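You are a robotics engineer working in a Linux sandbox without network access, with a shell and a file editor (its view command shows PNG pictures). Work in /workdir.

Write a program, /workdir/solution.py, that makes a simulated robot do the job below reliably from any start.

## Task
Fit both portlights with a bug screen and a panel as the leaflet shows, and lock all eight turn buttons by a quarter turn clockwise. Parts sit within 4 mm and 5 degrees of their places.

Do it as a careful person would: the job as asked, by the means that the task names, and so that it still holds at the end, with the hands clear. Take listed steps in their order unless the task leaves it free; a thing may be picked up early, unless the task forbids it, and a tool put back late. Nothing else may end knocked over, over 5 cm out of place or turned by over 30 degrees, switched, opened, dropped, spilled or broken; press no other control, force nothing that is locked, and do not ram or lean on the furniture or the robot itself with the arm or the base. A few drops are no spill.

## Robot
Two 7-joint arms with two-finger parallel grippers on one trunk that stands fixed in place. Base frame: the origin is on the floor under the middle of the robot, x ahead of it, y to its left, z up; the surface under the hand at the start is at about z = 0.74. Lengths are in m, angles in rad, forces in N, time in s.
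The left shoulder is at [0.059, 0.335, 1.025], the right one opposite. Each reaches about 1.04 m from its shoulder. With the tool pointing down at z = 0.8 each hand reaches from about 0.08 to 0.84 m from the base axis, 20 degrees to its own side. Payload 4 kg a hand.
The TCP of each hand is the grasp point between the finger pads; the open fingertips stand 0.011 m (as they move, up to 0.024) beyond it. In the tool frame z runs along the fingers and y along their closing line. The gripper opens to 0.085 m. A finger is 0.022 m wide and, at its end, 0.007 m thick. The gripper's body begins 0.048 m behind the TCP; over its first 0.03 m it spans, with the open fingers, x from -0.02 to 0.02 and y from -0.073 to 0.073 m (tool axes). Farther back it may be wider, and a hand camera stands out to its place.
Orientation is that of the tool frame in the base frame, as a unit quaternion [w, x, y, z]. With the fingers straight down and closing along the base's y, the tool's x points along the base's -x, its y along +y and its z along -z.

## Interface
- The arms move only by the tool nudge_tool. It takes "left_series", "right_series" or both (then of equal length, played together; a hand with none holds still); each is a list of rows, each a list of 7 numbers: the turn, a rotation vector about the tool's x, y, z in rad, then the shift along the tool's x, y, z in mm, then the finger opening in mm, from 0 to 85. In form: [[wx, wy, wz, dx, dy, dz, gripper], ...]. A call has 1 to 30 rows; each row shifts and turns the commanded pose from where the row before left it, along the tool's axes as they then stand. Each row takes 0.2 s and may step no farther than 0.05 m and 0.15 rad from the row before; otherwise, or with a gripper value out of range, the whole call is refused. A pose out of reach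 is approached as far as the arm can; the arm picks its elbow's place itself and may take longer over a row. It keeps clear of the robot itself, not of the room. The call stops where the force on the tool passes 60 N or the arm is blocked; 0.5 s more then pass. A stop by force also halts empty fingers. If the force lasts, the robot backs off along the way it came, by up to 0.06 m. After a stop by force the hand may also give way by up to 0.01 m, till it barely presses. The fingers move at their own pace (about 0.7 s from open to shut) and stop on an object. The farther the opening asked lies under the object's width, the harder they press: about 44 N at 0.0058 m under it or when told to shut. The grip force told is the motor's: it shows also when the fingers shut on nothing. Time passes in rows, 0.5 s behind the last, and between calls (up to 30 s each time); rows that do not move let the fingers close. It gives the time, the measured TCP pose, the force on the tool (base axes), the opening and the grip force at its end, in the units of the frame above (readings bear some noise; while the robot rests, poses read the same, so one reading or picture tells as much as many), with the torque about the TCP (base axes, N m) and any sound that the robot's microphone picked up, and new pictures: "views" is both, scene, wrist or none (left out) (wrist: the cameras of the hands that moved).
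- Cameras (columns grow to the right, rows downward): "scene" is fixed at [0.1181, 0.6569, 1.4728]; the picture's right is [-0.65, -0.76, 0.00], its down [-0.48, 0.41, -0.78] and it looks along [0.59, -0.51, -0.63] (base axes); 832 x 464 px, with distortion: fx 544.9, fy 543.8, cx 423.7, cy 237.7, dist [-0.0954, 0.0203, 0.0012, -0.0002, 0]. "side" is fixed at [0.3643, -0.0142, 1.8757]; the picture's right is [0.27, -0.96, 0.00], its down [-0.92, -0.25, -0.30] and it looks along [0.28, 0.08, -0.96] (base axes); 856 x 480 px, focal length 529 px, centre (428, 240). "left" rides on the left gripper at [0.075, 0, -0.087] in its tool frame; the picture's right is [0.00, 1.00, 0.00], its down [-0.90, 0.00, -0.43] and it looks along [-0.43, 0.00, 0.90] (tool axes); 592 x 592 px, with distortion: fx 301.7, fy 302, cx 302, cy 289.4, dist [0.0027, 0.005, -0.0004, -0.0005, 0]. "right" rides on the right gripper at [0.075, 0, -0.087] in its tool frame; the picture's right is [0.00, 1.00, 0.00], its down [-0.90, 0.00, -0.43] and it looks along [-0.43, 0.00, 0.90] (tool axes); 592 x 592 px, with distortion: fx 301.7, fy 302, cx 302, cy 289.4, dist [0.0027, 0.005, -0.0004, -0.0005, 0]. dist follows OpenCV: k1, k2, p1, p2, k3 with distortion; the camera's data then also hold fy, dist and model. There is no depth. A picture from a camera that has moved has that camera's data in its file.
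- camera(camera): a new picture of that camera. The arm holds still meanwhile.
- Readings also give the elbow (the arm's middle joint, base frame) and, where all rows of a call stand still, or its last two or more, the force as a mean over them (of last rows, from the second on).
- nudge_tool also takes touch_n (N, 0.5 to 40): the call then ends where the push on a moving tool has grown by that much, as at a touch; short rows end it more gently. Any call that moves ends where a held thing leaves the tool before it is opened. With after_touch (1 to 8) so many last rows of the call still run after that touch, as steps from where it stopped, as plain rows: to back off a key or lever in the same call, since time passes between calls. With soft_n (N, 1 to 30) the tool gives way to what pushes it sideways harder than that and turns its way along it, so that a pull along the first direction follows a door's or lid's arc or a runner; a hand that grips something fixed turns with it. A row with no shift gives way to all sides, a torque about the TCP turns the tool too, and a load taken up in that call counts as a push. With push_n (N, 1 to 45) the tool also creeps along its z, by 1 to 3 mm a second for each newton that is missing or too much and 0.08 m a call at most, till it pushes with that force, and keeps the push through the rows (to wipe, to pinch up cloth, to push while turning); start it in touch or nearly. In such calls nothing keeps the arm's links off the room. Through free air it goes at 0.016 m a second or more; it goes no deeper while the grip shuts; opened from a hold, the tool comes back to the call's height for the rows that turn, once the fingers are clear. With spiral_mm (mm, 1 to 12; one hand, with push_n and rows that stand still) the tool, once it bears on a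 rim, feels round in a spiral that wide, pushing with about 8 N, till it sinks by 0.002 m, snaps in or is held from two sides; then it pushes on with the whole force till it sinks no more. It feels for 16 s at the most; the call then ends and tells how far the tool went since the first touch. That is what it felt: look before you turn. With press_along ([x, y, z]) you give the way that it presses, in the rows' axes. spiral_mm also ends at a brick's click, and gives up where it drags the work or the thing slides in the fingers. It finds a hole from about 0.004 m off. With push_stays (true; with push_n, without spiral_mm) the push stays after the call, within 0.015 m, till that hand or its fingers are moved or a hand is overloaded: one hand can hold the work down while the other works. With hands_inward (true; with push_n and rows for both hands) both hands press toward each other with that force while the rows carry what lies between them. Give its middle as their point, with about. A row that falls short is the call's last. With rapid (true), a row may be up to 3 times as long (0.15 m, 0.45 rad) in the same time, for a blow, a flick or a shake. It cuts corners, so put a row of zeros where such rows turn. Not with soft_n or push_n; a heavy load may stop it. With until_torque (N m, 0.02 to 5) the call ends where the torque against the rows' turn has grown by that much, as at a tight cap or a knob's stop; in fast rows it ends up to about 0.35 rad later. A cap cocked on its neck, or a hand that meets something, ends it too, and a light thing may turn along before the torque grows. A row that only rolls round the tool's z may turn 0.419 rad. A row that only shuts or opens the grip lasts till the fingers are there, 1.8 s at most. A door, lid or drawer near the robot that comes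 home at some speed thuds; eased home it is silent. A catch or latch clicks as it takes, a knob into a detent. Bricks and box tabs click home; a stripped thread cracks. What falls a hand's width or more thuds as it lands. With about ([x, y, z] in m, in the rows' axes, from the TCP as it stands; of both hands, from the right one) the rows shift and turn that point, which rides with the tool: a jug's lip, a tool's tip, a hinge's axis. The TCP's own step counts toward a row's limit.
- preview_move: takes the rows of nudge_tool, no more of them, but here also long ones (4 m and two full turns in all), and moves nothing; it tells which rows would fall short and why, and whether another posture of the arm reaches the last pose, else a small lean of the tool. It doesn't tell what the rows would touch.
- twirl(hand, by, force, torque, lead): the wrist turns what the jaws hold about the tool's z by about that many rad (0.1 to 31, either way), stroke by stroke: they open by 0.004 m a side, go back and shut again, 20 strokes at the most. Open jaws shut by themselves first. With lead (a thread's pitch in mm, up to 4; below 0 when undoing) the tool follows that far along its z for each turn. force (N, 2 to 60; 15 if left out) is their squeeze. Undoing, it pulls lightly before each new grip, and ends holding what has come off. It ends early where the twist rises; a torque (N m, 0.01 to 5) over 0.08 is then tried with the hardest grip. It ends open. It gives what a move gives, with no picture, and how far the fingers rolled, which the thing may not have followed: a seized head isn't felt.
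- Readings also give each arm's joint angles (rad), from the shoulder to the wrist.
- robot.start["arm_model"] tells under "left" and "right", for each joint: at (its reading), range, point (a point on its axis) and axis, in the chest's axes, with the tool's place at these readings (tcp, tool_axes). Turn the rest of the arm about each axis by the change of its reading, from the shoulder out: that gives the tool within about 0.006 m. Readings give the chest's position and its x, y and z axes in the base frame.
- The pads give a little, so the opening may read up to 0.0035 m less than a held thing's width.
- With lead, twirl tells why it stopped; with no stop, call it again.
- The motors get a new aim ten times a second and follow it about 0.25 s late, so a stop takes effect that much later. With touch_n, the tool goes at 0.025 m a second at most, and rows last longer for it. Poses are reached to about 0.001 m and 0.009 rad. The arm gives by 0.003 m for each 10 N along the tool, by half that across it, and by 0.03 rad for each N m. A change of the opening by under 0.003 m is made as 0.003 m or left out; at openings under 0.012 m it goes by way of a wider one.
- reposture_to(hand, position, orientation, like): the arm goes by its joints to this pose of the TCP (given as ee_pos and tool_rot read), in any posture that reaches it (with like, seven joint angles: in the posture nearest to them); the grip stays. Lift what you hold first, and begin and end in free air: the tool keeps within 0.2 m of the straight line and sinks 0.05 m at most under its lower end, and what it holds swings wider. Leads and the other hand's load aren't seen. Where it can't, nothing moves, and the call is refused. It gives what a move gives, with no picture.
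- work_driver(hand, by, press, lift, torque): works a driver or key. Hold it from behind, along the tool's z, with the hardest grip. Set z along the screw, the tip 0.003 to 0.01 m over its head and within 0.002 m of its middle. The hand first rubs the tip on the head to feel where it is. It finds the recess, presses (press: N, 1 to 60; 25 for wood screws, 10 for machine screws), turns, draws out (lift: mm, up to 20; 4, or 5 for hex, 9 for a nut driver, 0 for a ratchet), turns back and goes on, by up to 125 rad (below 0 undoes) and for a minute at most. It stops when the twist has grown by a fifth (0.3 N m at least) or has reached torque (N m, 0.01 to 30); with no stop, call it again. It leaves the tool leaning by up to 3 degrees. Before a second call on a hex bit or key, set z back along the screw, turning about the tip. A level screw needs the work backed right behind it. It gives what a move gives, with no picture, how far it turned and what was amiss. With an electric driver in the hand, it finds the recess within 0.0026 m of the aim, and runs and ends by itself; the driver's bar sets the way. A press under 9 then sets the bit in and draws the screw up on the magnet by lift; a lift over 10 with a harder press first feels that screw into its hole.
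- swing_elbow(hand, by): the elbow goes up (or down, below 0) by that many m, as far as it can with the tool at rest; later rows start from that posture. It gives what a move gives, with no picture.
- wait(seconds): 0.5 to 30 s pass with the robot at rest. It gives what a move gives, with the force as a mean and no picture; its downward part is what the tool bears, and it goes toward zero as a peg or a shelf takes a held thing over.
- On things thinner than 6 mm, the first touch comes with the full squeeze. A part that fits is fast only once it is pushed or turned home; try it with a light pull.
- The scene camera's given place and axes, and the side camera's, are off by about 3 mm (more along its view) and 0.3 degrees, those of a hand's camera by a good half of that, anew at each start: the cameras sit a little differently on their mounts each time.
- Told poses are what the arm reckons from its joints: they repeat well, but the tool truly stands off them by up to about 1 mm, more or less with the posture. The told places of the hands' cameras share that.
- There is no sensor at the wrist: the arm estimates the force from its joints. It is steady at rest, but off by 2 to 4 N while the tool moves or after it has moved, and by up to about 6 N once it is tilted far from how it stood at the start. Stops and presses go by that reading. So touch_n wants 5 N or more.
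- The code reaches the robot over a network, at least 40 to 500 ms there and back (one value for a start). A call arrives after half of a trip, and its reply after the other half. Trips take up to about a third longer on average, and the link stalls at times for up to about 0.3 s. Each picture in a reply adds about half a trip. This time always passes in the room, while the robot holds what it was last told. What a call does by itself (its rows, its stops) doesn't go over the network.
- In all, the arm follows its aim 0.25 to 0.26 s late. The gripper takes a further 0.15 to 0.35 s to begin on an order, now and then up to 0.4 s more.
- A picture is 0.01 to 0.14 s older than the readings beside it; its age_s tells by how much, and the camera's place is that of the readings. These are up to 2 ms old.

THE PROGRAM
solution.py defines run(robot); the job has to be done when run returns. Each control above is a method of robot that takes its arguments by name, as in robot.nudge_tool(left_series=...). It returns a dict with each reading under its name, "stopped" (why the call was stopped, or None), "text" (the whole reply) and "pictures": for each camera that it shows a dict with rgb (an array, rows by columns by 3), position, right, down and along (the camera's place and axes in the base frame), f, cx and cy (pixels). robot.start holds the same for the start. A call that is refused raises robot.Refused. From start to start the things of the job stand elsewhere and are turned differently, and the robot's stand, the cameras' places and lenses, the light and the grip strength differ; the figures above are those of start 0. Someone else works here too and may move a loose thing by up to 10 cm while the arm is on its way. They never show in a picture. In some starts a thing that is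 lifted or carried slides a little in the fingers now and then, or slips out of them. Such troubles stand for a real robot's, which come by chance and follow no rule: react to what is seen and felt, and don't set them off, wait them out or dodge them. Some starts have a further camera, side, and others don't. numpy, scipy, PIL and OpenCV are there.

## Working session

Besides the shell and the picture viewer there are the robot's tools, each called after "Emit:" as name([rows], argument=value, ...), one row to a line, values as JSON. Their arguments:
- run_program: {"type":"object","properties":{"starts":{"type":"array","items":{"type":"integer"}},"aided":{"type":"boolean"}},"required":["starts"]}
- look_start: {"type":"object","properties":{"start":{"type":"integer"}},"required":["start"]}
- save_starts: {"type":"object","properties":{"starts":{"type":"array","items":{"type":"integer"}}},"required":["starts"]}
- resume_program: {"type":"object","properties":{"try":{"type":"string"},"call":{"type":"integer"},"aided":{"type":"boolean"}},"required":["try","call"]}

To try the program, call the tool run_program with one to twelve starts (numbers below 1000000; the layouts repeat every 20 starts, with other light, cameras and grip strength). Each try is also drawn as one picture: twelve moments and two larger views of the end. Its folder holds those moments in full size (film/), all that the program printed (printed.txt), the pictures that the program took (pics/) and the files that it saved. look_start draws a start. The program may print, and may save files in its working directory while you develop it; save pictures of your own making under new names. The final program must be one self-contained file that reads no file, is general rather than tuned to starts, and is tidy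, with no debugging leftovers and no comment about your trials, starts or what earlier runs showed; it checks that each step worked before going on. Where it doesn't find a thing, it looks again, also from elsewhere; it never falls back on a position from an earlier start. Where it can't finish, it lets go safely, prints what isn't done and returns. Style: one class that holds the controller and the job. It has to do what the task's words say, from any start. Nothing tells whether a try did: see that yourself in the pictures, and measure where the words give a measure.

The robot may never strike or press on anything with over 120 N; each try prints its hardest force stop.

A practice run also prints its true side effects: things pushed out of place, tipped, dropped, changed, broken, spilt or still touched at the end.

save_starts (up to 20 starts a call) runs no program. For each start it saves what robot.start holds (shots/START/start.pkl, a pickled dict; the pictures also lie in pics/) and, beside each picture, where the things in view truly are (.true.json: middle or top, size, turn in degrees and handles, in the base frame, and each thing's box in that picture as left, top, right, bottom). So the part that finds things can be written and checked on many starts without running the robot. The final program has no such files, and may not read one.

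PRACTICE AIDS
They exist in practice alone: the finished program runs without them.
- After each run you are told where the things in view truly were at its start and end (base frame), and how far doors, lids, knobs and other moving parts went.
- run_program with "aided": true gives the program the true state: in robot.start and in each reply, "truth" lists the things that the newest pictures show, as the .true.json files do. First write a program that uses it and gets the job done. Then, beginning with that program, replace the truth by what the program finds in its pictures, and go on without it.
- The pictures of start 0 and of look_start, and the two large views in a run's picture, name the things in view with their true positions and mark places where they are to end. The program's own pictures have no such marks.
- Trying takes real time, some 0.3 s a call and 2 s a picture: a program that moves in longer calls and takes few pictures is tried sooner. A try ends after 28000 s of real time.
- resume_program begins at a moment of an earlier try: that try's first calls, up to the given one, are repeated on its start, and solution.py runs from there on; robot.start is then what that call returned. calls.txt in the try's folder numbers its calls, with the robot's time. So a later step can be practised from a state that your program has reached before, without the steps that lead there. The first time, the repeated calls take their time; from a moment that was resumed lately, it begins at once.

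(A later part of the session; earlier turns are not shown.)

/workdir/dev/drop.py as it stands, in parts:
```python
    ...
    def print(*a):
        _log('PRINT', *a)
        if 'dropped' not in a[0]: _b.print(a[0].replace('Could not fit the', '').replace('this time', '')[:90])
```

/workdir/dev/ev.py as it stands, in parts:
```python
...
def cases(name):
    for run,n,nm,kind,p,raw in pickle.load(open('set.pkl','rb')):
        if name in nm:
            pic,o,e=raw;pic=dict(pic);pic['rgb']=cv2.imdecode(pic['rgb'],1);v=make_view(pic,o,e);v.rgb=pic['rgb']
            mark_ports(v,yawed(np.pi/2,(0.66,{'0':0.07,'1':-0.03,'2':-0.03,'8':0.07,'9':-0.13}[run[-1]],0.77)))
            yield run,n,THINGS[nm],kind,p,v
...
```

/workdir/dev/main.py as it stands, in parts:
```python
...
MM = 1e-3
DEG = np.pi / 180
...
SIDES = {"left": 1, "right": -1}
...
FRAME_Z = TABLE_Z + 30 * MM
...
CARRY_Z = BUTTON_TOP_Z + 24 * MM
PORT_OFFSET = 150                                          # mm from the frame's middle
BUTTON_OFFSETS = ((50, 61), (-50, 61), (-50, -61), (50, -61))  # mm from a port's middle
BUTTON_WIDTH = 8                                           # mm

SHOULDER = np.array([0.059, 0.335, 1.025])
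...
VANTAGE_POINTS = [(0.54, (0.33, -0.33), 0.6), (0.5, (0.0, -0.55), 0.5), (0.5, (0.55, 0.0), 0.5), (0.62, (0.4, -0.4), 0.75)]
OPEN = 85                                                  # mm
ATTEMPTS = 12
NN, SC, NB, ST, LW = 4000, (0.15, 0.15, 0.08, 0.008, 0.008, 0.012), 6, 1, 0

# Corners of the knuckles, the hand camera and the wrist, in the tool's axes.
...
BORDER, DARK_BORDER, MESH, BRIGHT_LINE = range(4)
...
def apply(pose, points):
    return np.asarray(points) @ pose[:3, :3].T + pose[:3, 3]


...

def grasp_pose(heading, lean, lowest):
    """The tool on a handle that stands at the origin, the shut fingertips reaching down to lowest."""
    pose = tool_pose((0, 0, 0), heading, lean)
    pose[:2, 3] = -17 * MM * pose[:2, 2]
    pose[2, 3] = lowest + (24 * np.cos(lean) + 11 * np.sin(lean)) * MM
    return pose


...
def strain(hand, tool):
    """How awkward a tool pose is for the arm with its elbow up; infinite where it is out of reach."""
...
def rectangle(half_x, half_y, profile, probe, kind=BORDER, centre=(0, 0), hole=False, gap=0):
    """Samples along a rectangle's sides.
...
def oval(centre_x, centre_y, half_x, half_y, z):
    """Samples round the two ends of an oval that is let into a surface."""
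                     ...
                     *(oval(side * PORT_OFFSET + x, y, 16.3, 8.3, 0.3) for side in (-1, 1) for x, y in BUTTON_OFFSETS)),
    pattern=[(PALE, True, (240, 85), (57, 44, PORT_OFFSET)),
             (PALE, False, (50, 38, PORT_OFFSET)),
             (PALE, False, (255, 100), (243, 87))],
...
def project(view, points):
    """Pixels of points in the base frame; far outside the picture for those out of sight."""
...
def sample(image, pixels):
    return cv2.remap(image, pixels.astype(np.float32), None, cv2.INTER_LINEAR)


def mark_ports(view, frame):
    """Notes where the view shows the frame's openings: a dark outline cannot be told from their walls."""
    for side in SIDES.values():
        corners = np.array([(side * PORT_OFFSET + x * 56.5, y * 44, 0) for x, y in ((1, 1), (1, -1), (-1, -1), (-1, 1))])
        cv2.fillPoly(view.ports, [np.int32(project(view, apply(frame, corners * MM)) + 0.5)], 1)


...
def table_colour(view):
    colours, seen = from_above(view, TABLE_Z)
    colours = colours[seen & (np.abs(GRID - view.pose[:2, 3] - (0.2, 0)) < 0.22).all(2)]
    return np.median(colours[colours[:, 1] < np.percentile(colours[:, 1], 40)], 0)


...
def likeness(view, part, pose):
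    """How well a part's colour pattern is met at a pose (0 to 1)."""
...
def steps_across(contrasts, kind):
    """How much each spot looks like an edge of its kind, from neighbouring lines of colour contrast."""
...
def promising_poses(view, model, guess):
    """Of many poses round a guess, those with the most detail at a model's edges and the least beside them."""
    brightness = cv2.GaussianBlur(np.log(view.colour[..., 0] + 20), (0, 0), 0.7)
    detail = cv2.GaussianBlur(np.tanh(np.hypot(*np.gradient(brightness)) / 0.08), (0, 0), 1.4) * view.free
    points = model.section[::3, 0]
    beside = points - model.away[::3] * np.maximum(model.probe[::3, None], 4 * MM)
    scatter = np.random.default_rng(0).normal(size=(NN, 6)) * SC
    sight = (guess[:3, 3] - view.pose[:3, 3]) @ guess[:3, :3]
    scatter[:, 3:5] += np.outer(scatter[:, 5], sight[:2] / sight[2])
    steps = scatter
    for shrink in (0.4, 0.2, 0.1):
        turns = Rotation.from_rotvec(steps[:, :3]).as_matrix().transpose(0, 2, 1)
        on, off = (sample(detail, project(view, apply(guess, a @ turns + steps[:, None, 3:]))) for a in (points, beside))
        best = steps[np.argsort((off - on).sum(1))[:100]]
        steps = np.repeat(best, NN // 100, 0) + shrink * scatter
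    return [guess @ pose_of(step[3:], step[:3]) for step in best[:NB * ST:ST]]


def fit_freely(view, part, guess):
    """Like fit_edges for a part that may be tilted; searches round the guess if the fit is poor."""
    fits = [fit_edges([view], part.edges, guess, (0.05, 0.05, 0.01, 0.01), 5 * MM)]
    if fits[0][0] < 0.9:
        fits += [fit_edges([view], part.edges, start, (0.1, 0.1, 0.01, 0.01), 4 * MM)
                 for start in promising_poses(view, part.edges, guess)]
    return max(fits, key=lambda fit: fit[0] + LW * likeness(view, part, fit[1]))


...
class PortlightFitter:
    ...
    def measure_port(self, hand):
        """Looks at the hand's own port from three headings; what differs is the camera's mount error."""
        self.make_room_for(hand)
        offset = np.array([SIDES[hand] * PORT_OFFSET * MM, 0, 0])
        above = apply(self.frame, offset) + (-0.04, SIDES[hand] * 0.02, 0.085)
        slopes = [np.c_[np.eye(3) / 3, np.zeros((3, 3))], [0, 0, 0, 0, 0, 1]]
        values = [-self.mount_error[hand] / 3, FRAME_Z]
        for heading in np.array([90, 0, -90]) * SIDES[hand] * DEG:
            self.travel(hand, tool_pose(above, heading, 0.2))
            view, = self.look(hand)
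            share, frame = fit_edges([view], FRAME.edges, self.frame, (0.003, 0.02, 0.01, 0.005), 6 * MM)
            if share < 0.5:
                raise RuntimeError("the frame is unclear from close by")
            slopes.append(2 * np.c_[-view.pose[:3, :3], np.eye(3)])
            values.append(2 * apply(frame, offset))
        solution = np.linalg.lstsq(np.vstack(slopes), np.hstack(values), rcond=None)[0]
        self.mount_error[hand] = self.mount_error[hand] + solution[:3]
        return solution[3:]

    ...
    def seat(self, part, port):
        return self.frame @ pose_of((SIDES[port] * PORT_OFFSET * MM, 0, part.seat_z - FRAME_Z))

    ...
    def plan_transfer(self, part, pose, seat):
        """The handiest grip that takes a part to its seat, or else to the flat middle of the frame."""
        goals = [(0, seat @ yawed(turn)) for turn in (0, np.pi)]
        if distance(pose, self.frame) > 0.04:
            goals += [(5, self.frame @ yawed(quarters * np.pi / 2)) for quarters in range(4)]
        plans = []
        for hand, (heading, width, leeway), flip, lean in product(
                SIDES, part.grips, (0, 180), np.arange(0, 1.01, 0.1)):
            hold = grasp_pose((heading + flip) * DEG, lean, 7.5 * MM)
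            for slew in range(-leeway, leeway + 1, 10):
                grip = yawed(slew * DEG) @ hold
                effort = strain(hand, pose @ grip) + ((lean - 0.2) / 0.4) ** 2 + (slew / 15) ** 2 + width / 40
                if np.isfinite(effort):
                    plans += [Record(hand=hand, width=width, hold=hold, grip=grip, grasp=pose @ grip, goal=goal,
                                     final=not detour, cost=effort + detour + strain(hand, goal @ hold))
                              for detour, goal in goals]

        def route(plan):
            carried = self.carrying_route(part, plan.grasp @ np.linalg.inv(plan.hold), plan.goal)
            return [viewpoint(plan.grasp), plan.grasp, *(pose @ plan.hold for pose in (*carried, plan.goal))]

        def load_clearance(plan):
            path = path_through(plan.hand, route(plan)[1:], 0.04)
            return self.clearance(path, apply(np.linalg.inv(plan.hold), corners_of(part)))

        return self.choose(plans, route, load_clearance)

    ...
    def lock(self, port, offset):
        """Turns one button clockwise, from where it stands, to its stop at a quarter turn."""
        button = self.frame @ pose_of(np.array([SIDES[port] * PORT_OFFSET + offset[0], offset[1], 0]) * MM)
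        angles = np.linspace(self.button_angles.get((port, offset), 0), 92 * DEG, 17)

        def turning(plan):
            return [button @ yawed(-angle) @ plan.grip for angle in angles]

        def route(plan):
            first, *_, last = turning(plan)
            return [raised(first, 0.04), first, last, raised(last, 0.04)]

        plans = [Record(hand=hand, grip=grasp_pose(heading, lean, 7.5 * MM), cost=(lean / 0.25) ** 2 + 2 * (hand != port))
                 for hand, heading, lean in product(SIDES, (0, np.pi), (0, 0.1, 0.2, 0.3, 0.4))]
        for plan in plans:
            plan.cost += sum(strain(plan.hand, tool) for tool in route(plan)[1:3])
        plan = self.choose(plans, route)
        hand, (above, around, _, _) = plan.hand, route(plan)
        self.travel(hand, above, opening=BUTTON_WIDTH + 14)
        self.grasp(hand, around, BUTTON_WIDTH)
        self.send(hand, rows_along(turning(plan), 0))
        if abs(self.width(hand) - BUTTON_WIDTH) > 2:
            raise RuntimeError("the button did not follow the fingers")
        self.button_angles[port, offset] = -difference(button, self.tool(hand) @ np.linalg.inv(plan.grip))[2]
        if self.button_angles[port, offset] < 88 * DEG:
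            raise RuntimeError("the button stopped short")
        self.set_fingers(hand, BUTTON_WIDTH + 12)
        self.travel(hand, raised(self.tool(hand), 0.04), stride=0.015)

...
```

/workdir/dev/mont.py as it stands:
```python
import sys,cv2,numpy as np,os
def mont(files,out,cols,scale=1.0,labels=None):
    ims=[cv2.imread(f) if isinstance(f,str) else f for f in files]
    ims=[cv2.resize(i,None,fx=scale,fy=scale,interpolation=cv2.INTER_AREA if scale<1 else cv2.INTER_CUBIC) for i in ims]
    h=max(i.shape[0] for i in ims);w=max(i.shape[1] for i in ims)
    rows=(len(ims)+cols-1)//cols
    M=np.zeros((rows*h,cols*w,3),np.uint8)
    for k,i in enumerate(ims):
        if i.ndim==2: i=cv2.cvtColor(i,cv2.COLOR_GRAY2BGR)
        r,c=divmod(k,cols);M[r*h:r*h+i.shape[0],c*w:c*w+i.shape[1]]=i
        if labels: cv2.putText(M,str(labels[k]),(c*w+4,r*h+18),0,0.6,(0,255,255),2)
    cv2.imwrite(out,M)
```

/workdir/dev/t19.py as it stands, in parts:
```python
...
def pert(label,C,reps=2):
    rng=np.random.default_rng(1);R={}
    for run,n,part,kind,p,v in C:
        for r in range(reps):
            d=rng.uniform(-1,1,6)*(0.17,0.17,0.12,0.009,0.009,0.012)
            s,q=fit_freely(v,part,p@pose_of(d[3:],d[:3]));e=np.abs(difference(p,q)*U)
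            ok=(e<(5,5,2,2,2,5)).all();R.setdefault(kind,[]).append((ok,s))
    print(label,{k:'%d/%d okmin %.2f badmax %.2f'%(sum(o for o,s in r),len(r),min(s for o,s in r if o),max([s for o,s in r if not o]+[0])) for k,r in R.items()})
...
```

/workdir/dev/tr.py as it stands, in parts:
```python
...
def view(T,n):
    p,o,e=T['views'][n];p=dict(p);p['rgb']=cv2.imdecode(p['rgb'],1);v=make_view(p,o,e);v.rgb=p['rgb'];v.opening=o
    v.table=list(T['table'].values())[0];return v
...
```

```bash
cd /workdir/dev; cat main.py | sed -n 900,960p; cat build.sh; cat drop.py; cat tail.py; cat summ.py; ls ..; ls
```

```text
        self.send(hand, [[0.0] * 6 + [float(opening)]] * 2)

    def grasp(self, hand, tool, width):
        """Goes down round a handle and shuts the fingers on it."""
        for force in (9, 15):
            self.move(hand, tool, stride=4 * MM, touch_n=force)
            if self.tool(hand)[2, 3] < tool[2, 3] + 4 * MM:
                break
        else:
            raise RuntimeError("the fingers met something on the way down")
        self.set_fingers(hand, 0)
        if abs(self.width(hand) - width) > 2.5:
            self.set_fingers(hand, width + 20)
            raise RuntimeError("the fingers did not shut on the handle")

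    def check_grip(self, hand):
        if self.width(hand) < 5:
            raise RuntimeError("the part left the fingers")

    def let_go(self, hand):
        """Sets down whatever the hand holds, frees the fingers and rises."""
        if self.opening[hand] == 0:
            if self.width(hand) > BUTTON_WIDTH + 3:
                tool = self.tool(hand)
                self.move(hand, raised(tool, TABLE_Z + 0.025 - tool[2, 3]), stride=2.5 * MM, touch_n=7)
            self.set_fingers(hand, min(self.width(hand) + 16, OPEN))
        tool = self.tool(hand)
        if tool[2, 3] < 0.88:
            self.move(hand, raised(tool, 0.88 - tool[2, 3]), stride=0.015)

    def withdraw(self, hand, target):
        """Takes an empty hand up and back to a high pose, with the arm in its plain posture."""
        tool = self.tool(hand)
        if close_to(tool, target, 5 * MM, 2 * DEG):
            return
        if tool[2, 3] < 1.0 or abs(heading_of(hand, tool)) < 2:
            back = pose_of((min(0.62 - tool[0, 3], 0), 0, max(0.93 - tool[2, 3], 0))) @ tool
            self.move(hand, back, target, opening=OPEN)
        joints = np.array(self.reading[f"{hand}_joint angles"])
        if not close_to(self.tool(hand), target, 5 * MM, 2 * DEG) or np.abs(joints[4:]).max() > 1.5:
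            x, y, z, w = Rotation.from_matrix(target[:3, :3]).as_quat().tolist()
            self.reading = self.robot.reposture_to(hand=hand, position=target[:3, 3].tolist(),
                                                   orientation=[w, x, y, z], like=SURVEY_JOINTS)

    def park(self, hand):
        self.withdraw(hand, tool_pose((0.45, 0.53 * SIDES[hand], 1.08), 0.45 * SIDES[hand], 0.4))

    def make_room_for(self, hand):
        self.park("right" if hand == "left" else "left")

    def clear_hands(self):
        for hand in SIDES:
            self.park(hand)


def run(robot):
    PortlightFitter(robot).run()
#!/bin/sh
cd /workdir/dev; cat main.py tail.py $1 > ../solution.py; python -m pyflakes main.py 2>/dev/null; python -c "import ast;ast.parse(open('../solution.py').read())"

def _HOOK(job):
    rng = np.random.default_rng(int(abs(sum(job.reading['left_joint angles']) * 1e4) + np.asarray(job.reading['pictures']['left']['rgb']).sum()))
    count = {}
    travel = job.travel
    def bad_travel(hand, *poses, **k):
        key = len(job.fitted)
        if k.get('stride') == 0.025 and count.get(key, 0) < 2:
            count[key] = count.get(key, 0) + 1
            path = path_through(hand, [job.tool(hand), *poses], 0.01)
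            n = len(path) - 1 - int(min(len(path) - 2, abs(rng.normal()) * 13))
            job.move(hand, *path[1:n + 1:2], stride=0.025)
            w = job.width(hand)
            job.set_fingers(hand, w + 10); job.move(hand, raised(job.tool(hand), 0.02)); job.set_fingers(hand, 0)
            _log('DROP', _show(job.tool(hand)))
            raise RuntimeError('dropped')
        return travel(hand, *poses, **k)
    job.travel = bad_travel
    job.lock = lambda *a: None
    global print
    def print(*a):
        _log('PRINT', *a)
        if 'dropped' not in a[0]: _b.print(a[0].replace('Could not fit the', '').replace('this time', '')[:90])


# ==== development tracing ====
import pickle as _pk, builtins as _b, time as _tm, traceback as _tb
_LOG = open('log.txt', 'w'); _VIEWS = []; _FITS = []
def _log(*a):
    _b.print(*a, file=_LOG, flush=True)
def _show(p):
    r = Rotation.from_matrix(p[:3, :3]).as_euler('xyz', degrees=True)
    return '(%.1f %.1f %.1f | %.1f %.1f %.1f)' % (*(p[:3, 3] * 1000), *r)
def print(*a):
    _log('PRINT', *a); _b.print(*[str(x)[:110] for x in a])
_mv = make_view
def make_view(picture, opening, err):
    v = _mv(picture, opening, err); v.n = len(_VIEWS)
    p = dict(picture); p['rgb'] = cv2.imencode('.png', np.asarray(p['rgb'], np.uint8))[1]
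    _VIEWS.append((p, opening, np.array(err))); return v
def _wrapfit(name):
    f = globals()[name]
    def g(view, thing, guess, *a, **k):
        _wrapfit.depth += 1
        try: out = f(view, thing, guess, *a, **k)
        finally: _wrapfit.depth -= 1
        if not _wrapfit.depth:
            n = view[0].n if isinstance(view, list) else view.n
            _log('   ', name, 'v%d' % n, getattr(thing, 'name', 'edges')[:5], '%.2f' % out[0], _show(out[1]), 'd', np.round(difference(guess, out[1]) * (57.3, 57.3, 57.3, 1e3, 1e3, 1e3), 1))
            _FITS.append((n, name, getattr(thing, 'name', None) or next(t.name + '_e' for t in (FRAME, SCREEN, BLUE_PANEL) if t.edges is thing), guess, out))
        return out
    globals()[name] = g
_wrapfit.depth = 0
for _n in ('fit_edges', 'fit_freely', 'fit_lying'): _wrapfit(_n)
_det = detect
def detect(views, part):
    _wrapfit.depth += 1
    try: out = _det(views, part)
    finally: _wrapfit.depth -= 1
    _log('    detect v%d' % views[0].n, part.name, [_show(p) for p in out]); return out
_iss = is_seated
def is_seated(view, part, seat):
    _wrapfit.depth += 1
    try: out = _iss(view, part, seat); s = fit_edges([view], part.edges, seat, (0.02, 0.02, 0.002, 0.002), 2.5 * MM)[0]
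    finally: _wrapfit.depth -= 1
    _FITS.append((view.n, 'seated', part.name, seat, (s, seat)))
    _log('    seated v%d' % view.n, part.name[:5], out, '%.2f %.2f' % (s, likeness(view, part, seat))); return out
def _wrap(name, after=None):
    f = getattr(PortlightFitter, name)
    def g(self, *a, **k):
        if not after: _log(name, 't=%.0f' % self.reading['time_s'], [x.name if hasattr(x, 'name') else x for x in a if isinstance(x, (str, tuple)) or hasattr(x, 'name')])
        out = f(self, *a, **k)
        if after: after(self, out, *a, **k)
        return out
    setattr(PortlightFitter, name, g)
for _n in ('attempt', 'pick_up', 'put_down', 'line_up', 'let_go'): _wrap(_n)
def _sent(self, out, hand, rows, **k):
    r = self.reading
    _log('  send', hand[0], len(rows), k or '', 't=%.0f' % r['time_s'], _show(self.tool(hand)), 'F', r[hand + '_force'], 'w', r[hand + '_gripper_width'], 'q', np.round(r[hand + '_joint angles'], 1), r.get('heard') or '', (out or '')[:70])
_wrap('send', _sent)
def _chosen(self, p, plans, route, load=lambda p: 1):
    g = getattr(p, 'grasp', p.grip)
    _log('  PLAN', p.hand, 'cost %.1f' % p.cost, 'lean %.2f' % np.arccos(-p.grip[2, 2]), 'heading %.0f' % np.degrees(np.arctan2(g[0, 1], -g[1, 1])), getattr(p, 'width', ''), _show(p.goal) if hasattr(p, 'goal') else '', 'slew %.0f' % np.degrees(yaw_of(p.grip @ np.linalg.inv(p.hold))) if hasattr(p, 'hold') else '', 'gap %.0f %.0f' % (1000 * self.clearance(path_through(p.hand, [self.tool(p.hand), *route(p)], 0.04), HAND_CORNERS), 1000 * load(p)))
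_wrap('choose', _chosen)
_wrap('measure_port', lambda self, out, hand: _log('  PORT', hand, out * 1000, self.mount_error[hand] * 1000))
def run(robot):
    np.set_printoptions(precision=2, suppress=True, linewidth=220)
    job = PortlightFitter(robot)
    pm = robot.preview_move
    def preview(**k):
        r = pm(**k); _log('  preview', r['text'][:150]); return r
    try: robot.preview_move = preview
    except Exception: pass
    try:
        _HOOK(job)
        job.run()
    except Exception:
        _log(_tb.format_exc()); raise
    finally:
        _pk.dump(dict(views=_VIEWS, fits=_FITS, clear=None if job.clearances is None else np.float16(job.clearances), frame=job.frame, table=job.table), open('trace.pkl', 'wb'))
def _HOOK(job): pass
import sys,re,glob
for d in sys.argv[1:]:
  for f in sorted(glob.glob(f'/workdir/runs/{d}/log.txt'),key=lambda f:(len(f),f)):
    L=open(f).read()
    plans=re.findall(r'PLAN (\w)\w+ cost (\S+) lean (\S+) heading (\S+) (\d+) \(\S+ \S+ (\d+)',L)
    b=[float(x) for x in re.findall(r'PLAN \w+ cost (\S+) lean \S+ heading \S+ +\n',L)]
    sh=lambda k:min([float(x) for x in re.findall(k+r' v\d+ \w+ ?s? +(\S+)',L)]+[9])
    gap=min([float(x) for x in re.findall(r"gap (\S+)",L)]+[999])
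    print(f.split('/')[3],' '.join('%s%s/%s'%(p[0],p[1],p[2][:3]) for p in plans),'| btn %.0f'%max(b+[0]),'clicks',L.count('click'),'| held %.2f lying %.2f'%(sh('fit_freely'),sh('fit_lying')),'seat',' '.join(x[0][0]+x[1][1:] for x in re.findall(r'seated v\d+ bug s (\w+) (\S+)',L)),'stops',L.count('stopped'),"short",L.count("fall short"),"gap",gap)
dev
pics
runs
shots
solution.py
start0
build.sh
dbg.py
det.py
drop.py
ev.py
geo.py
lib.py
m1.png
m2.png
main.py
main_v2.py
mkset.py
mont.py
plan.py
proto005.py
set.pkl
summ.py
t1.py
t10.py
t11.py
t12.py
t13.py
t14.py
t15.py
t16.py
t17.py
t18.py
t19.py
t2.py
t20.py
t21.py
t22.py
t23.py
t24.py
t25.py
t26.py
t27.py
t28.py
t3.py
t4.py
t5.py
t6.py
t7.py
t8.py
t9.py
tail.py
tr.py
tune.py
vis.py
```

```bash
cd /workdir/dev; cat ev.py t19.py t21.py; cat t28.py; cat tr.py
```

```text
from tr import *
import main
def cases(name):
    for run,n,nm,kind,p,raw in pickle.load(open('set.pkl','rb')):
        if name in nm:
            pic,o,e=raw;pic=dict(pic);pic['rgb']=cv2.imdecode(pic['rgb'],1);v=make_view(pic,o,e);v.rgb=pic['rgb']
            mark_ports(v,yawed(np.pi/2,(0.66,{'0':0.07,'1':-0.03,'2':-0.03,'8':0.07,'9':-0.13}[run[-1]],0.77)))
            yield run,n,THINGS[nm],kind,p,v
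U=np.array((57.3,57.3,57.3,1e3,1e3,1e3))
def report(label,C,f):
    R={}
    for run,n,part,kind,p,v in C:
        s,q=f(v,part,p);R.setdefault(kind,[]).append([s,*(difference(p,q)*U)])
    for k,D in R.items():
        D=np.array(D);print(label,k,len(D),'share %.2f min %.2f'%(D[:,0].mean(),D[:,0].min()),'z bias %.1f'%D[:,6].mean(),'rms',np.sqrt((D[:,1:]**2).mean(0)).round(1),'max',np.abs(D[:,1:]).max(0).round(1))
from ev import *
import sys,time
def pert(label,C,reps=2):
    rng=np.random.default_rng(1);R={}
    for run,n,part,kind,p,v in C:
        for r in range(reps):
            d=rng.uniform(-1,1,6)*(0.17,0.17,0.12,0.009,0.009,0.012)
            s,q=fit_freely(v,part,p@pose_of(d[3:],d[:3]));e=np.abs(difference(p,q)*U)
            ok=(e<(5,5,2,2,2,5)).all();R.setdefault(kind,[]).append((ok,s))
    print(label,{k:'%d/%d okmin %.2f badmax %.2f'%(sum(o for o,s in r),len(r),min(s for o,s in r if o),max([s for o,s in r if not o]+[0])) for k,r in R.items()})
if __name__=='__main__':
    C=list(cases('bug'));P=list(cases('panel'))[::3]
    report('panel inner',P,lambda v,part,p:fit_edges([v],part.inner_edges,p,(0.05,0.05,0.01,0.01),3*MM))
    for a in((0.03,1.2,6),(0.06,1.2,6),(0.03,2,6),(0.015,1.2,6)):
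        main.TAU,main.SIG,main.NB=a
        pert('S %s'%(a,),C);pert('P',P)
from t19 import *
C=list(cases('bug'))
report('full',C,fit_freely)
for a in((0.06,1.2,6),(0.12,1.2,6),(0.12,2,6)):
    main.TAU,main.SIG,main.NB=a
    pert('S %s'%(a,),C)
from ev import *
import time
T=load('012_start7');cs=[]
for f in T['fits']:
    if f[1]=='fit_lying' and f[0] in(33,36,42,45) :
        v=view(T,f[0]);v.table=T['table']['right'];mark_ports(v,T['frame']);cs.append((f[0],v,f[3],yawed(np.pi/2,(0.6605,-0.191 if f[0]<40 else -0.188,0.755))@pose_of(turn=(0,16*DEG,0))))
A=(0.15, 0.15, 0.08, 0.008, 0.008, 0.012);B=(0.22, 0.22, 0.07, 0.007, 0.007, 0.016)
for a in ((4000,A,6,1,0),(4000,B,6,1,0),(4000,B,10,5,0),(4000,B,10,5,0.5),(10000,B,10,5,0.5)):
    main.NN,main.SC,main.NB,main.ST,main.LW=a;rng=np.random.default_rng(0);o=[];t0=time.time()
    for n,v,g,t in cs:
        ok=0
        for r in range(5):
            d=rng.normal(size=6)*(0.03,0.03,0.02,0.002,0.002,0.004)
            s,p=fit_freely(v,SCREEN,g@pose_of(d[3:],d[:3]));ok+=close_to(p,facing_like(t,p),4*MM,8*DEG)
        o.append(int(ok))
    print(a,o,'%.1fs'%((time.time()-t0)/20))
import sys,pickle,glob
from main import *
from mont import mont
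np.set_printoptions(precision=2,suppress=True,linewidth=200)
THINGS={t.name:t for t in(FRAME,SCREEN,BLUE_PANEL,BEIGE_PANEL)}
def load(run):
    return pickle.load(open(glob.glob(f'/workdir/runs/{run}')[0]+'/trace.pkl','rb'))
def view(T,n):
    p,o,e=T['views'][n];p=dict(p);p['rgb']=cv2.imdecode(p['rgb'],1);v=make_view(p,o,e);v.rgb=p['rgb'];v.opening=o
    v.table=list(T['table'].values())[0];return v
def show(p):
    r=Rotation.from_matrix(p[:3,:3]).as_euler('xyz',degrees=True)
    return '(%.1f %.1f %.1f | %.1f %.1f %.1f)'%(*(p[:3,3]*1000),*r)
def overlay(v,items,zoom=1,dots=True):
    im=cv2.resize(v.rgb[...,::-1].copy(),None,fx=zoom,fy=zoom,interpolation=cv2.INTER_CUBIC)
    for t,p,*cov in items:
        pts,n,f,cl=find_edges(v,getattr(t,'edges',t),p,1*MM,cov[0] if cov else ())
        if not len(pts): continue
        uv=project(v,apply(p,pts));e=((uv-f)*n).sum(1)
        for q,ee,c in zip(uv,e,cl):
            cv2.circle(im,tuple(np.int32((q+0.5)*zoom*16-8)),16,(0,255,0) if abs(ee)<1 and c>0.3 else (0,0,255),-1,cv2.LINE_AA,4)
    return im
def crop(v,im,p,half,zoom):
    c=np.int32(project(v,p)*zoom);im=cv2.copyMakeBorder(im,*[1000]*4,0);c=c+1000
    return im[c[1]-half:c[1]+half,c[0]-half:c[0]+half]
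```

View /workdir/start0/pics/000_scene.png

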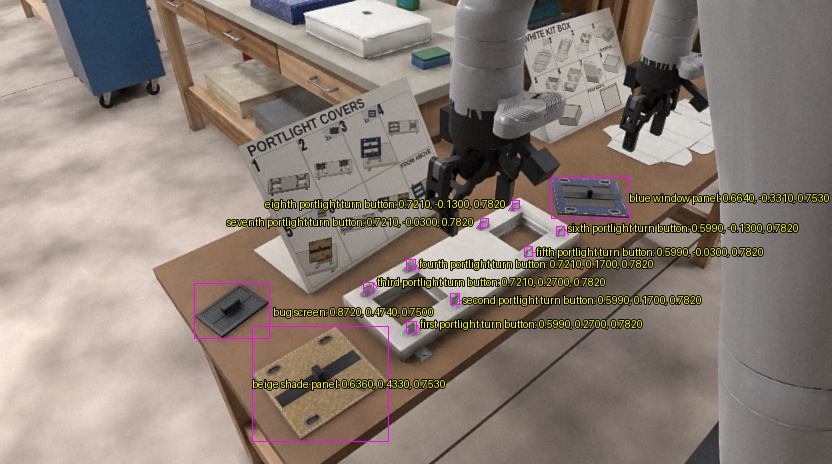

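```bash
cd /workdir/dev; cat > t29.py <<'E'
from t19 import *
import main
C=list(cases('bug'));P=list(cases('panel'))[::2]
for run,n,part,kind,p,v in C+P: v.table=table_colour(v)
A=(0.15, 0.15, 0.08, 0.008, 0.008, 0.012);B=(0.2, 0.2, 0.07, 0.007, 0.007, 0.015)
for a in ((4000,A,6,1,0),(4000,B,6,1,0),(6000,B,8,3,0)):
    main.NN,main.SC,main.NB,main.ST,main.LW=a;t0=time.time()
    pert('S %s'%(a,),C,1);pert('P',P,1);print(time.time()-t0)
E
timeout 550 python t29.py; ls ../shots; ls ../shots/0 ../shots/0/pics
```

```text
S (4000, (0.15, 0.15, 0.08, 0.008, 0.008, 0.012), 6, 1, 0) {'rest': '20/20 okmin 0.72 badmax 0.00', 'held': '11/11 okmin 0.91 badmax 0.00', 'port': '28/28 okmin 0.77 badmax 0.00'}
P {'rest': '11/11 okmin 0.98 badmax 0.00', 'held': '47/47 okmin 0.91 badmax 0.00'}
39.08722472190857
S (4000, (0.2, 0.2, 0.07, 0.007, 0.007, 0.015), 6, 1, 0) {'rest': '20/20 okmin 0.73 badmax 0.00', 'held': '11/11 okmin 0.91 badmax 0.00', 'port': '28/28 okmin 0.76 badmax 0.00'}
P {'rest': '11/11 okmin 0.98 badmax 0.00', 'held': '47/47 okmin 0.91 badmax 0.00'}
40.241273164749146
S (6000, (0.2, 0.2, 0.07, 0.007, 0.007, 0.015), 8, 3, 0) {'rest': '20/20 okmin 0.73 badmax 0.00', 'held': '11/11 okmin 0.91 badmax 0.00', 'port': '28/28 okmin 0.76 badmax 0.00'}
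P {'rest': '11/11 okmin 0.98 badmax 0.00', 'held': '47/47 okmin 0.91 badmax 0.00'}
55.85954785346985
0
1
10
11
12
13
14
15
16
17
18
19
2
3
4
5
6
7
8
9
../shots/0:
pics
start.pkl

../shots/0/pics:
000_left.json
000_left.png
000_left.true.json
000_right.json
000_right.png
000_right.true.json
000_scene.json
000_scene.png
000_scene.true.json
000_side.json
000_side.png
000_side.true.json
```

```bash
cd /workdir/dev; python - <<'E'
s=open('main.py').read()
def rep(a,b):
    global s
    assert s.count(a)==1,(a,s.count(a))
    s=s.replace(a,b)
rep("NN, SC, NB, ST, LW = 4000, (0.15, 0.15, 0.08, 0.008, 0.008, 0.012), 6, 1, 0\n","")
rep("size=(NN, 6)) * SC","size=(5000, 6)) * (0.2, 0.2, 0.07, 7 * MM, 7 * MM, 15 * MM)")
rep("np.repeat(best, NN // 100, 0)","np.repeat(best, len(scatter) // len(best), 0)")
rep("best[:NB * ST:ST]","best[:21:3]")
rep("key=lambda fit: fit[0] + LW * likeness(view, part, fit[1])","key=lambda fit: fit[0]")
open('main.py','w').write(s)
E
awk 'length>120{print FILENAME": "FNR": "length": "$0}' main.py; python -m pyflakes main.py; ls ../runs | tail -30
```

```text
main.py: 29: 123: VANTAGE_POINTS = [(0.54, (0.33, -0.33), 0.6), (0.5, (0.0, -0.55), 0.5), (0.5, (0.55, 0.0), 0.5), (0.62, (0.4, -0.4), 0.75)]
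main.py: 222: 123:                      *(rectangle(54.9, 42.45, [(0, 0)], 3, centre=(side * PORT_OFFSET, 0), hole=True) for side in (-1, 1)),
main.py: 304: 121:         corners = np.array([(side * PORT_OFFSET + x * 56.5, y * 44, 0) for x, y in ((1, 1), (1, -1), (-1, -1), (-1, 1))])
main.py: 456: 121:     step = steps_across([sample(view.colour, line + k * sideways) - plain for k in np.arange(-2.5, 3)], model.kind[seen])
main.py: 459: 123:     peak &= (sample(view.free, line) > 0.99) & ((model.kind[seen, None] != DARK_BORDER) | (sample(view.ports, line) < 0.5))
main.py: 508: 121:         on, off = (sample(detail, project(view, apply(guess, a @ turns + steps[:, None, 3:]))) for a in (points, beside))
main.py: 836: 122:         plans = [Record(hand=hand, grip=grasp_pose(heading, lean, 7.5 * MM), cost=(lean / 0.25) ** 2 + 2 * (hand != port))
005_start0
006_start1
006_start10
006_start2
006_start3
006_start4
006_start5
006_start6
006_start7
006_start8
006_start9
007_start1
008_start1
009_start0
009_start2
009_start8
009_start9
010_start12
010_start13
010_start3
010_start5
010_start8
011_start12
011_start15
011_start16
011_start18
011_start19
012_start4
012_start6
012_start7
python3.13: No module named pyflakes
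```

```bash
cd /workdir/dev; python - <<'E'
s=open('main.py').read()
def rep(a,b):
    global s
    assert s.count(a)==1,(a,s.count(a))
    s=s.replace(a,b)
rep("""VANTAGE_POINTS = [(0.54, (0.33, -0.33), 0.6), (0.5, (0.0, -0.55), 0.5), (0.5, (0.55, 0.0), 0.5), (0.62, (0.4, -0.4), 0.75)]""",
"""VANTAGE_POINTS = [(0.54, (0.33, -0.33), 0.6), (0.5, (0.0, -0.55), 0.5),
                  (0.5, (0.55, 0.0), 0.5), (0.62, (0.4, -0.4), 0.75)]""")
rep("""                     *(rectangle(54.9, 42.45, [(0, 0)], 3, centre=(side * PORT_OFFSET, 0), hole=True) for side in (-1, 1)),
                     *(oval(side * PORT_OFFSET + x, y, 16.3, 8.3, 0.3) for side in (-1, 1) for x, y in BUTTON_OFFSETS)),""",
"""                     *(rectangle(54.9, 42.45, [(0, 0)], 3, centre=(port, 0), hole=True) for port in PORTS.values()),
                     *(oval(port + x, y, 16.3, 8.3, 0.3) for port in PORTS.values() for x, y in BUTTON_OFFSETS)),""")
rep("""PORT_OFFSET = 150                                          # mm from the frame's middle
BUTTON_OFFSETS = ((50, 61), (-50, 61), (-50, -61), (50, -61))  # mm from a port's middle
BUTTON_WIDTH = 8                                           # mm
""","""PORTS = {"left": 150, "right": -150}  # mm from the frame's middle
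BUTTON_OFFSETS = ((50, 61), (-50, 61), (-50, -61), (50, -61))  # mm from a port's middle
BUTTON_WIDTH = 8  # mm
""")
rep("OPEN = 85                                                  # mm","OPEN = 85  # mm")
rep("(57, 44, PORT_OFFSET)",'(57, 44, PORTS["left"])')
rep("(50, 38, PORT_OFFSET)",'(50, 38, PORTS["left"])')
rep("""    for side in SIDES.values():
        corners = np.array([(side * PORT_OFFSET + x * 56.5, y * 44, 0) for x, y in ((1, 1), (1, -1), (-1, -1), (-1, 1))])
""","""    for port in PORTS.values():
        corners = np.array([(port + x * 56.5, y * 44, 0) for x, y in ((1, 1), (1, -1), (-1, -1), (-1, 1))])
""")
rep("""    step = steps_across([sample(view.colour, line + k * sideways) - plain for k in np.arange(-2.5, 3)], model.kind[seen])
""","""    kind = model.kind[seen]
    step = steps_across([sample(view.colour, line + k * sideways) - plain for k in np.arange(-2.5, 3)], kind)
""")
rep("((model.kind[seen, None] != DARK_BORDER) | (sample(view.ports, line) < 0.5))","((kind[:, None] != DARK_BORDER) | (sample(view.ports, line) < 0.5))")
rep("""        on, off = (sample(detail, project(view, apply(guess, a @ turns + steps[:, None, 3:]))) for a in (points, beside))
""","""        on, off = (sample(detail, project(view, apply(guess, spots @ turns + steps[:, None, 3:])))
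                   for spots in (points, beside))
""")
rep("""        plans = [Record(hand=hand, grip=grasp_pose(heading, lean, 7.5 * MM), cost=(lean / 0.25) ** 2 + 2 * (hand != port))
""","""        plans = [Record(hand=hand, grip=grasp_pose(heading, lean), cost=(lean / 0.25) ** 2 + 2 * (hand != port))
""")
rep("grasp_pose((heading + flip) * DEG, lean, 7.5 * MM)","grasp_pose((heading + flip) * DEG, lean)")
rep('''def grasp_pose(heading, lean, lowest):
    """The tool on a handle that stands at the origin, the shut fingertips reaching down to lowest."""''',
'''def grasp_pose(heading, lean):
    """The tool on a handle that stands at the origin, the shut fingertips just clear of the plate under it."""''')
rep("pose[2, 3] = lowest + (24 * np.cos(lean) + 11 * np.sin(lean)) * MM","pose[2, 3] = (7.5 + 24 * np.cos(lean) + 11 * np.sin(lean)) * MM")
rep("offset = np.array([SIDES[hand] * PORT_OFFSET * MM, 0, 0])","offset = np.array([PORTS[hand] * MM, 0, 0])")
rep("(SIDES[port] * PORT_OFFSET * MM, 0, part.seat_z - FRAME_Z)","(PORTS[port] * MM, 0, part.seat_z - FRAME_Z)")
rep("[SIDES[port] * PORT_OFFSET + offset[0], offset[1], 0]","[PORTS[port] + offset[0], offset[1], 0]")
open('main.py','w').write(s)
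E
grep -n PORT_OFFSET main.py; awk 'length>120{print FILENAME": "FNR": "length": "$0}' main.py
cat > unused.py <<'E'
import ast,sys,re,collections
src=open('main.py').read();t=ast.parse(src)
names=collections.Counter(re.findall(r'[A-Za-z_]\w*',src))
for n in ast.walk(t):
    if isinstance(n,(ast.FunctionDef,ast.ClassDef)) and names[n.name]<2: print('unused def',n.name)
    if isinstance(n,ast.Name) and isinstance(n.ctx,ast.Store) and names[n.id]<2: print('unused',n.id,n.lineno)
    if isinstance(n,ast.keyword) and n.arg and names[n.arg]<2: print('kw once',n.arg,n.lineno)
for f in ast.walk(t):
    if isinstance(f,ast.FunctionDef):
        loads={n.id for n in ast.walk(f) if isinstance(n,ast.Name) and isinstance(n.ctx,ast.Load)}
        for n in ast.walk(f):
            if isinstance(n,ast.Name) and isinstance(n.ctx,ast.Store) and n.id not in loads and n.id!='_': print('unused local',f.name,n.id)
            if isinstance(n,ast.arg) and n.arg not in loads and n.arg!='self': print('unused arg',f.name,n.arg)
E
python unused.py; python -c "import main"; ./build.sh; wc ../solution.py
```

```text
unused def __init__
kw once indexing 59
kw once size 504
kw once rcond 642
kw once orientation 944
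kw once final 717
unused local search_pattern match
unused local search_pattern match
 1036  6374 51406 ../solution.py
```

```bash
cd /workdir/dev; python - <<'E'
import cv2,numpy as np,json,pickle
from mont import mont
ims=[]
for s in range(20):
    im=cv2.imread(f'../shots/{s}/pics/000_scene.png')
    ims.append(cv2.resize(im,(416,232),interpolation=cv2.INTER_AREA))
rows=[np.hstack(ims[i:i+4]) for i in range(0,20,4)]
cv2.imwrite('m1.png',np.vstack(rows))
E
```

```text
(no output)
```

View /workdir/dev/m1.png

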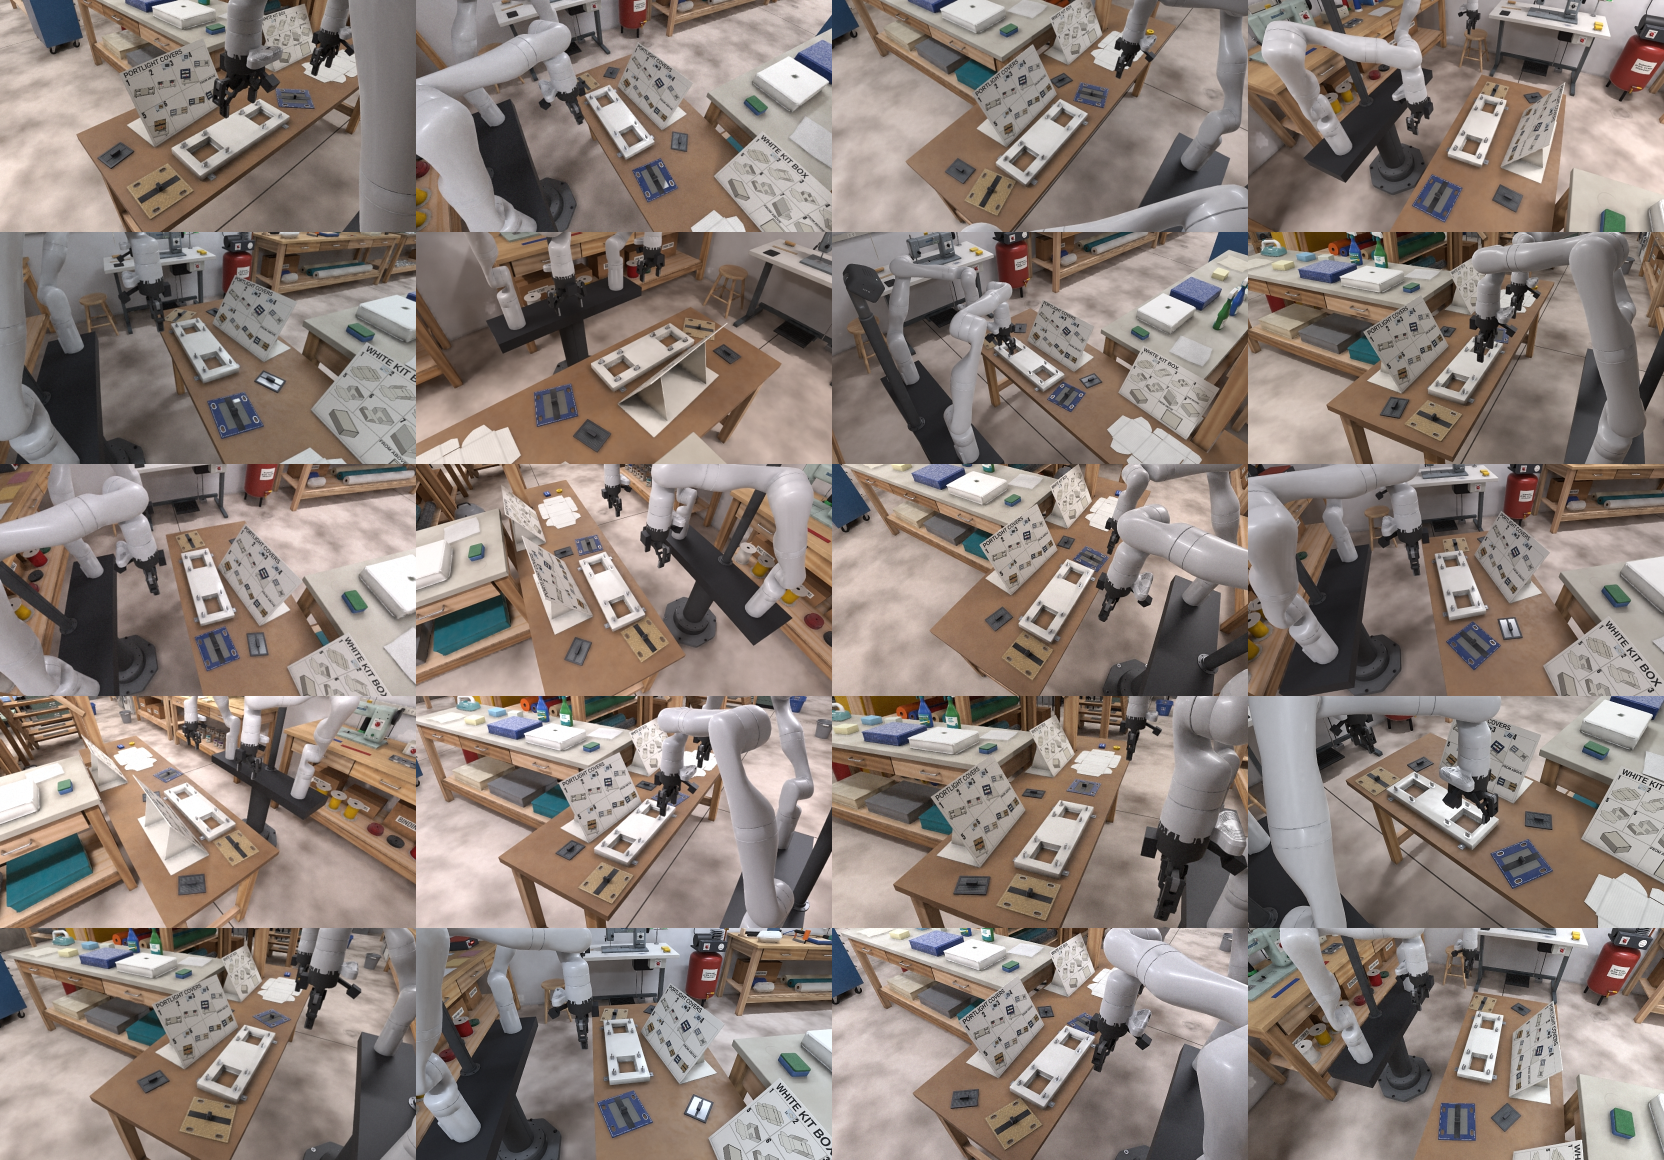

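```bash
cd /workdir/dev; python - <<'E'
s=open('main.py').read()
a="""                                     final=not detour, cost=effort + detour + strain(hand, goal @ hold))"""
assert s.count(a)==1
s=s.replace(a,"""                                     cost=effort + detour + strain(hand, goal @ hold))""")
open('main.py','w').write(s)
E
grep -n "final" main.py tail.py; ./build.sh; cp main.py main_v3.py
```

```text
tail.py:23:        finally: _wrapfit.depth -= 1
tail.py:36:    finally: _wrapfit.depth -= 1
tail.py:42:    finally: _wrapfit.depth -= 1
tail.py:76:    finally:
```

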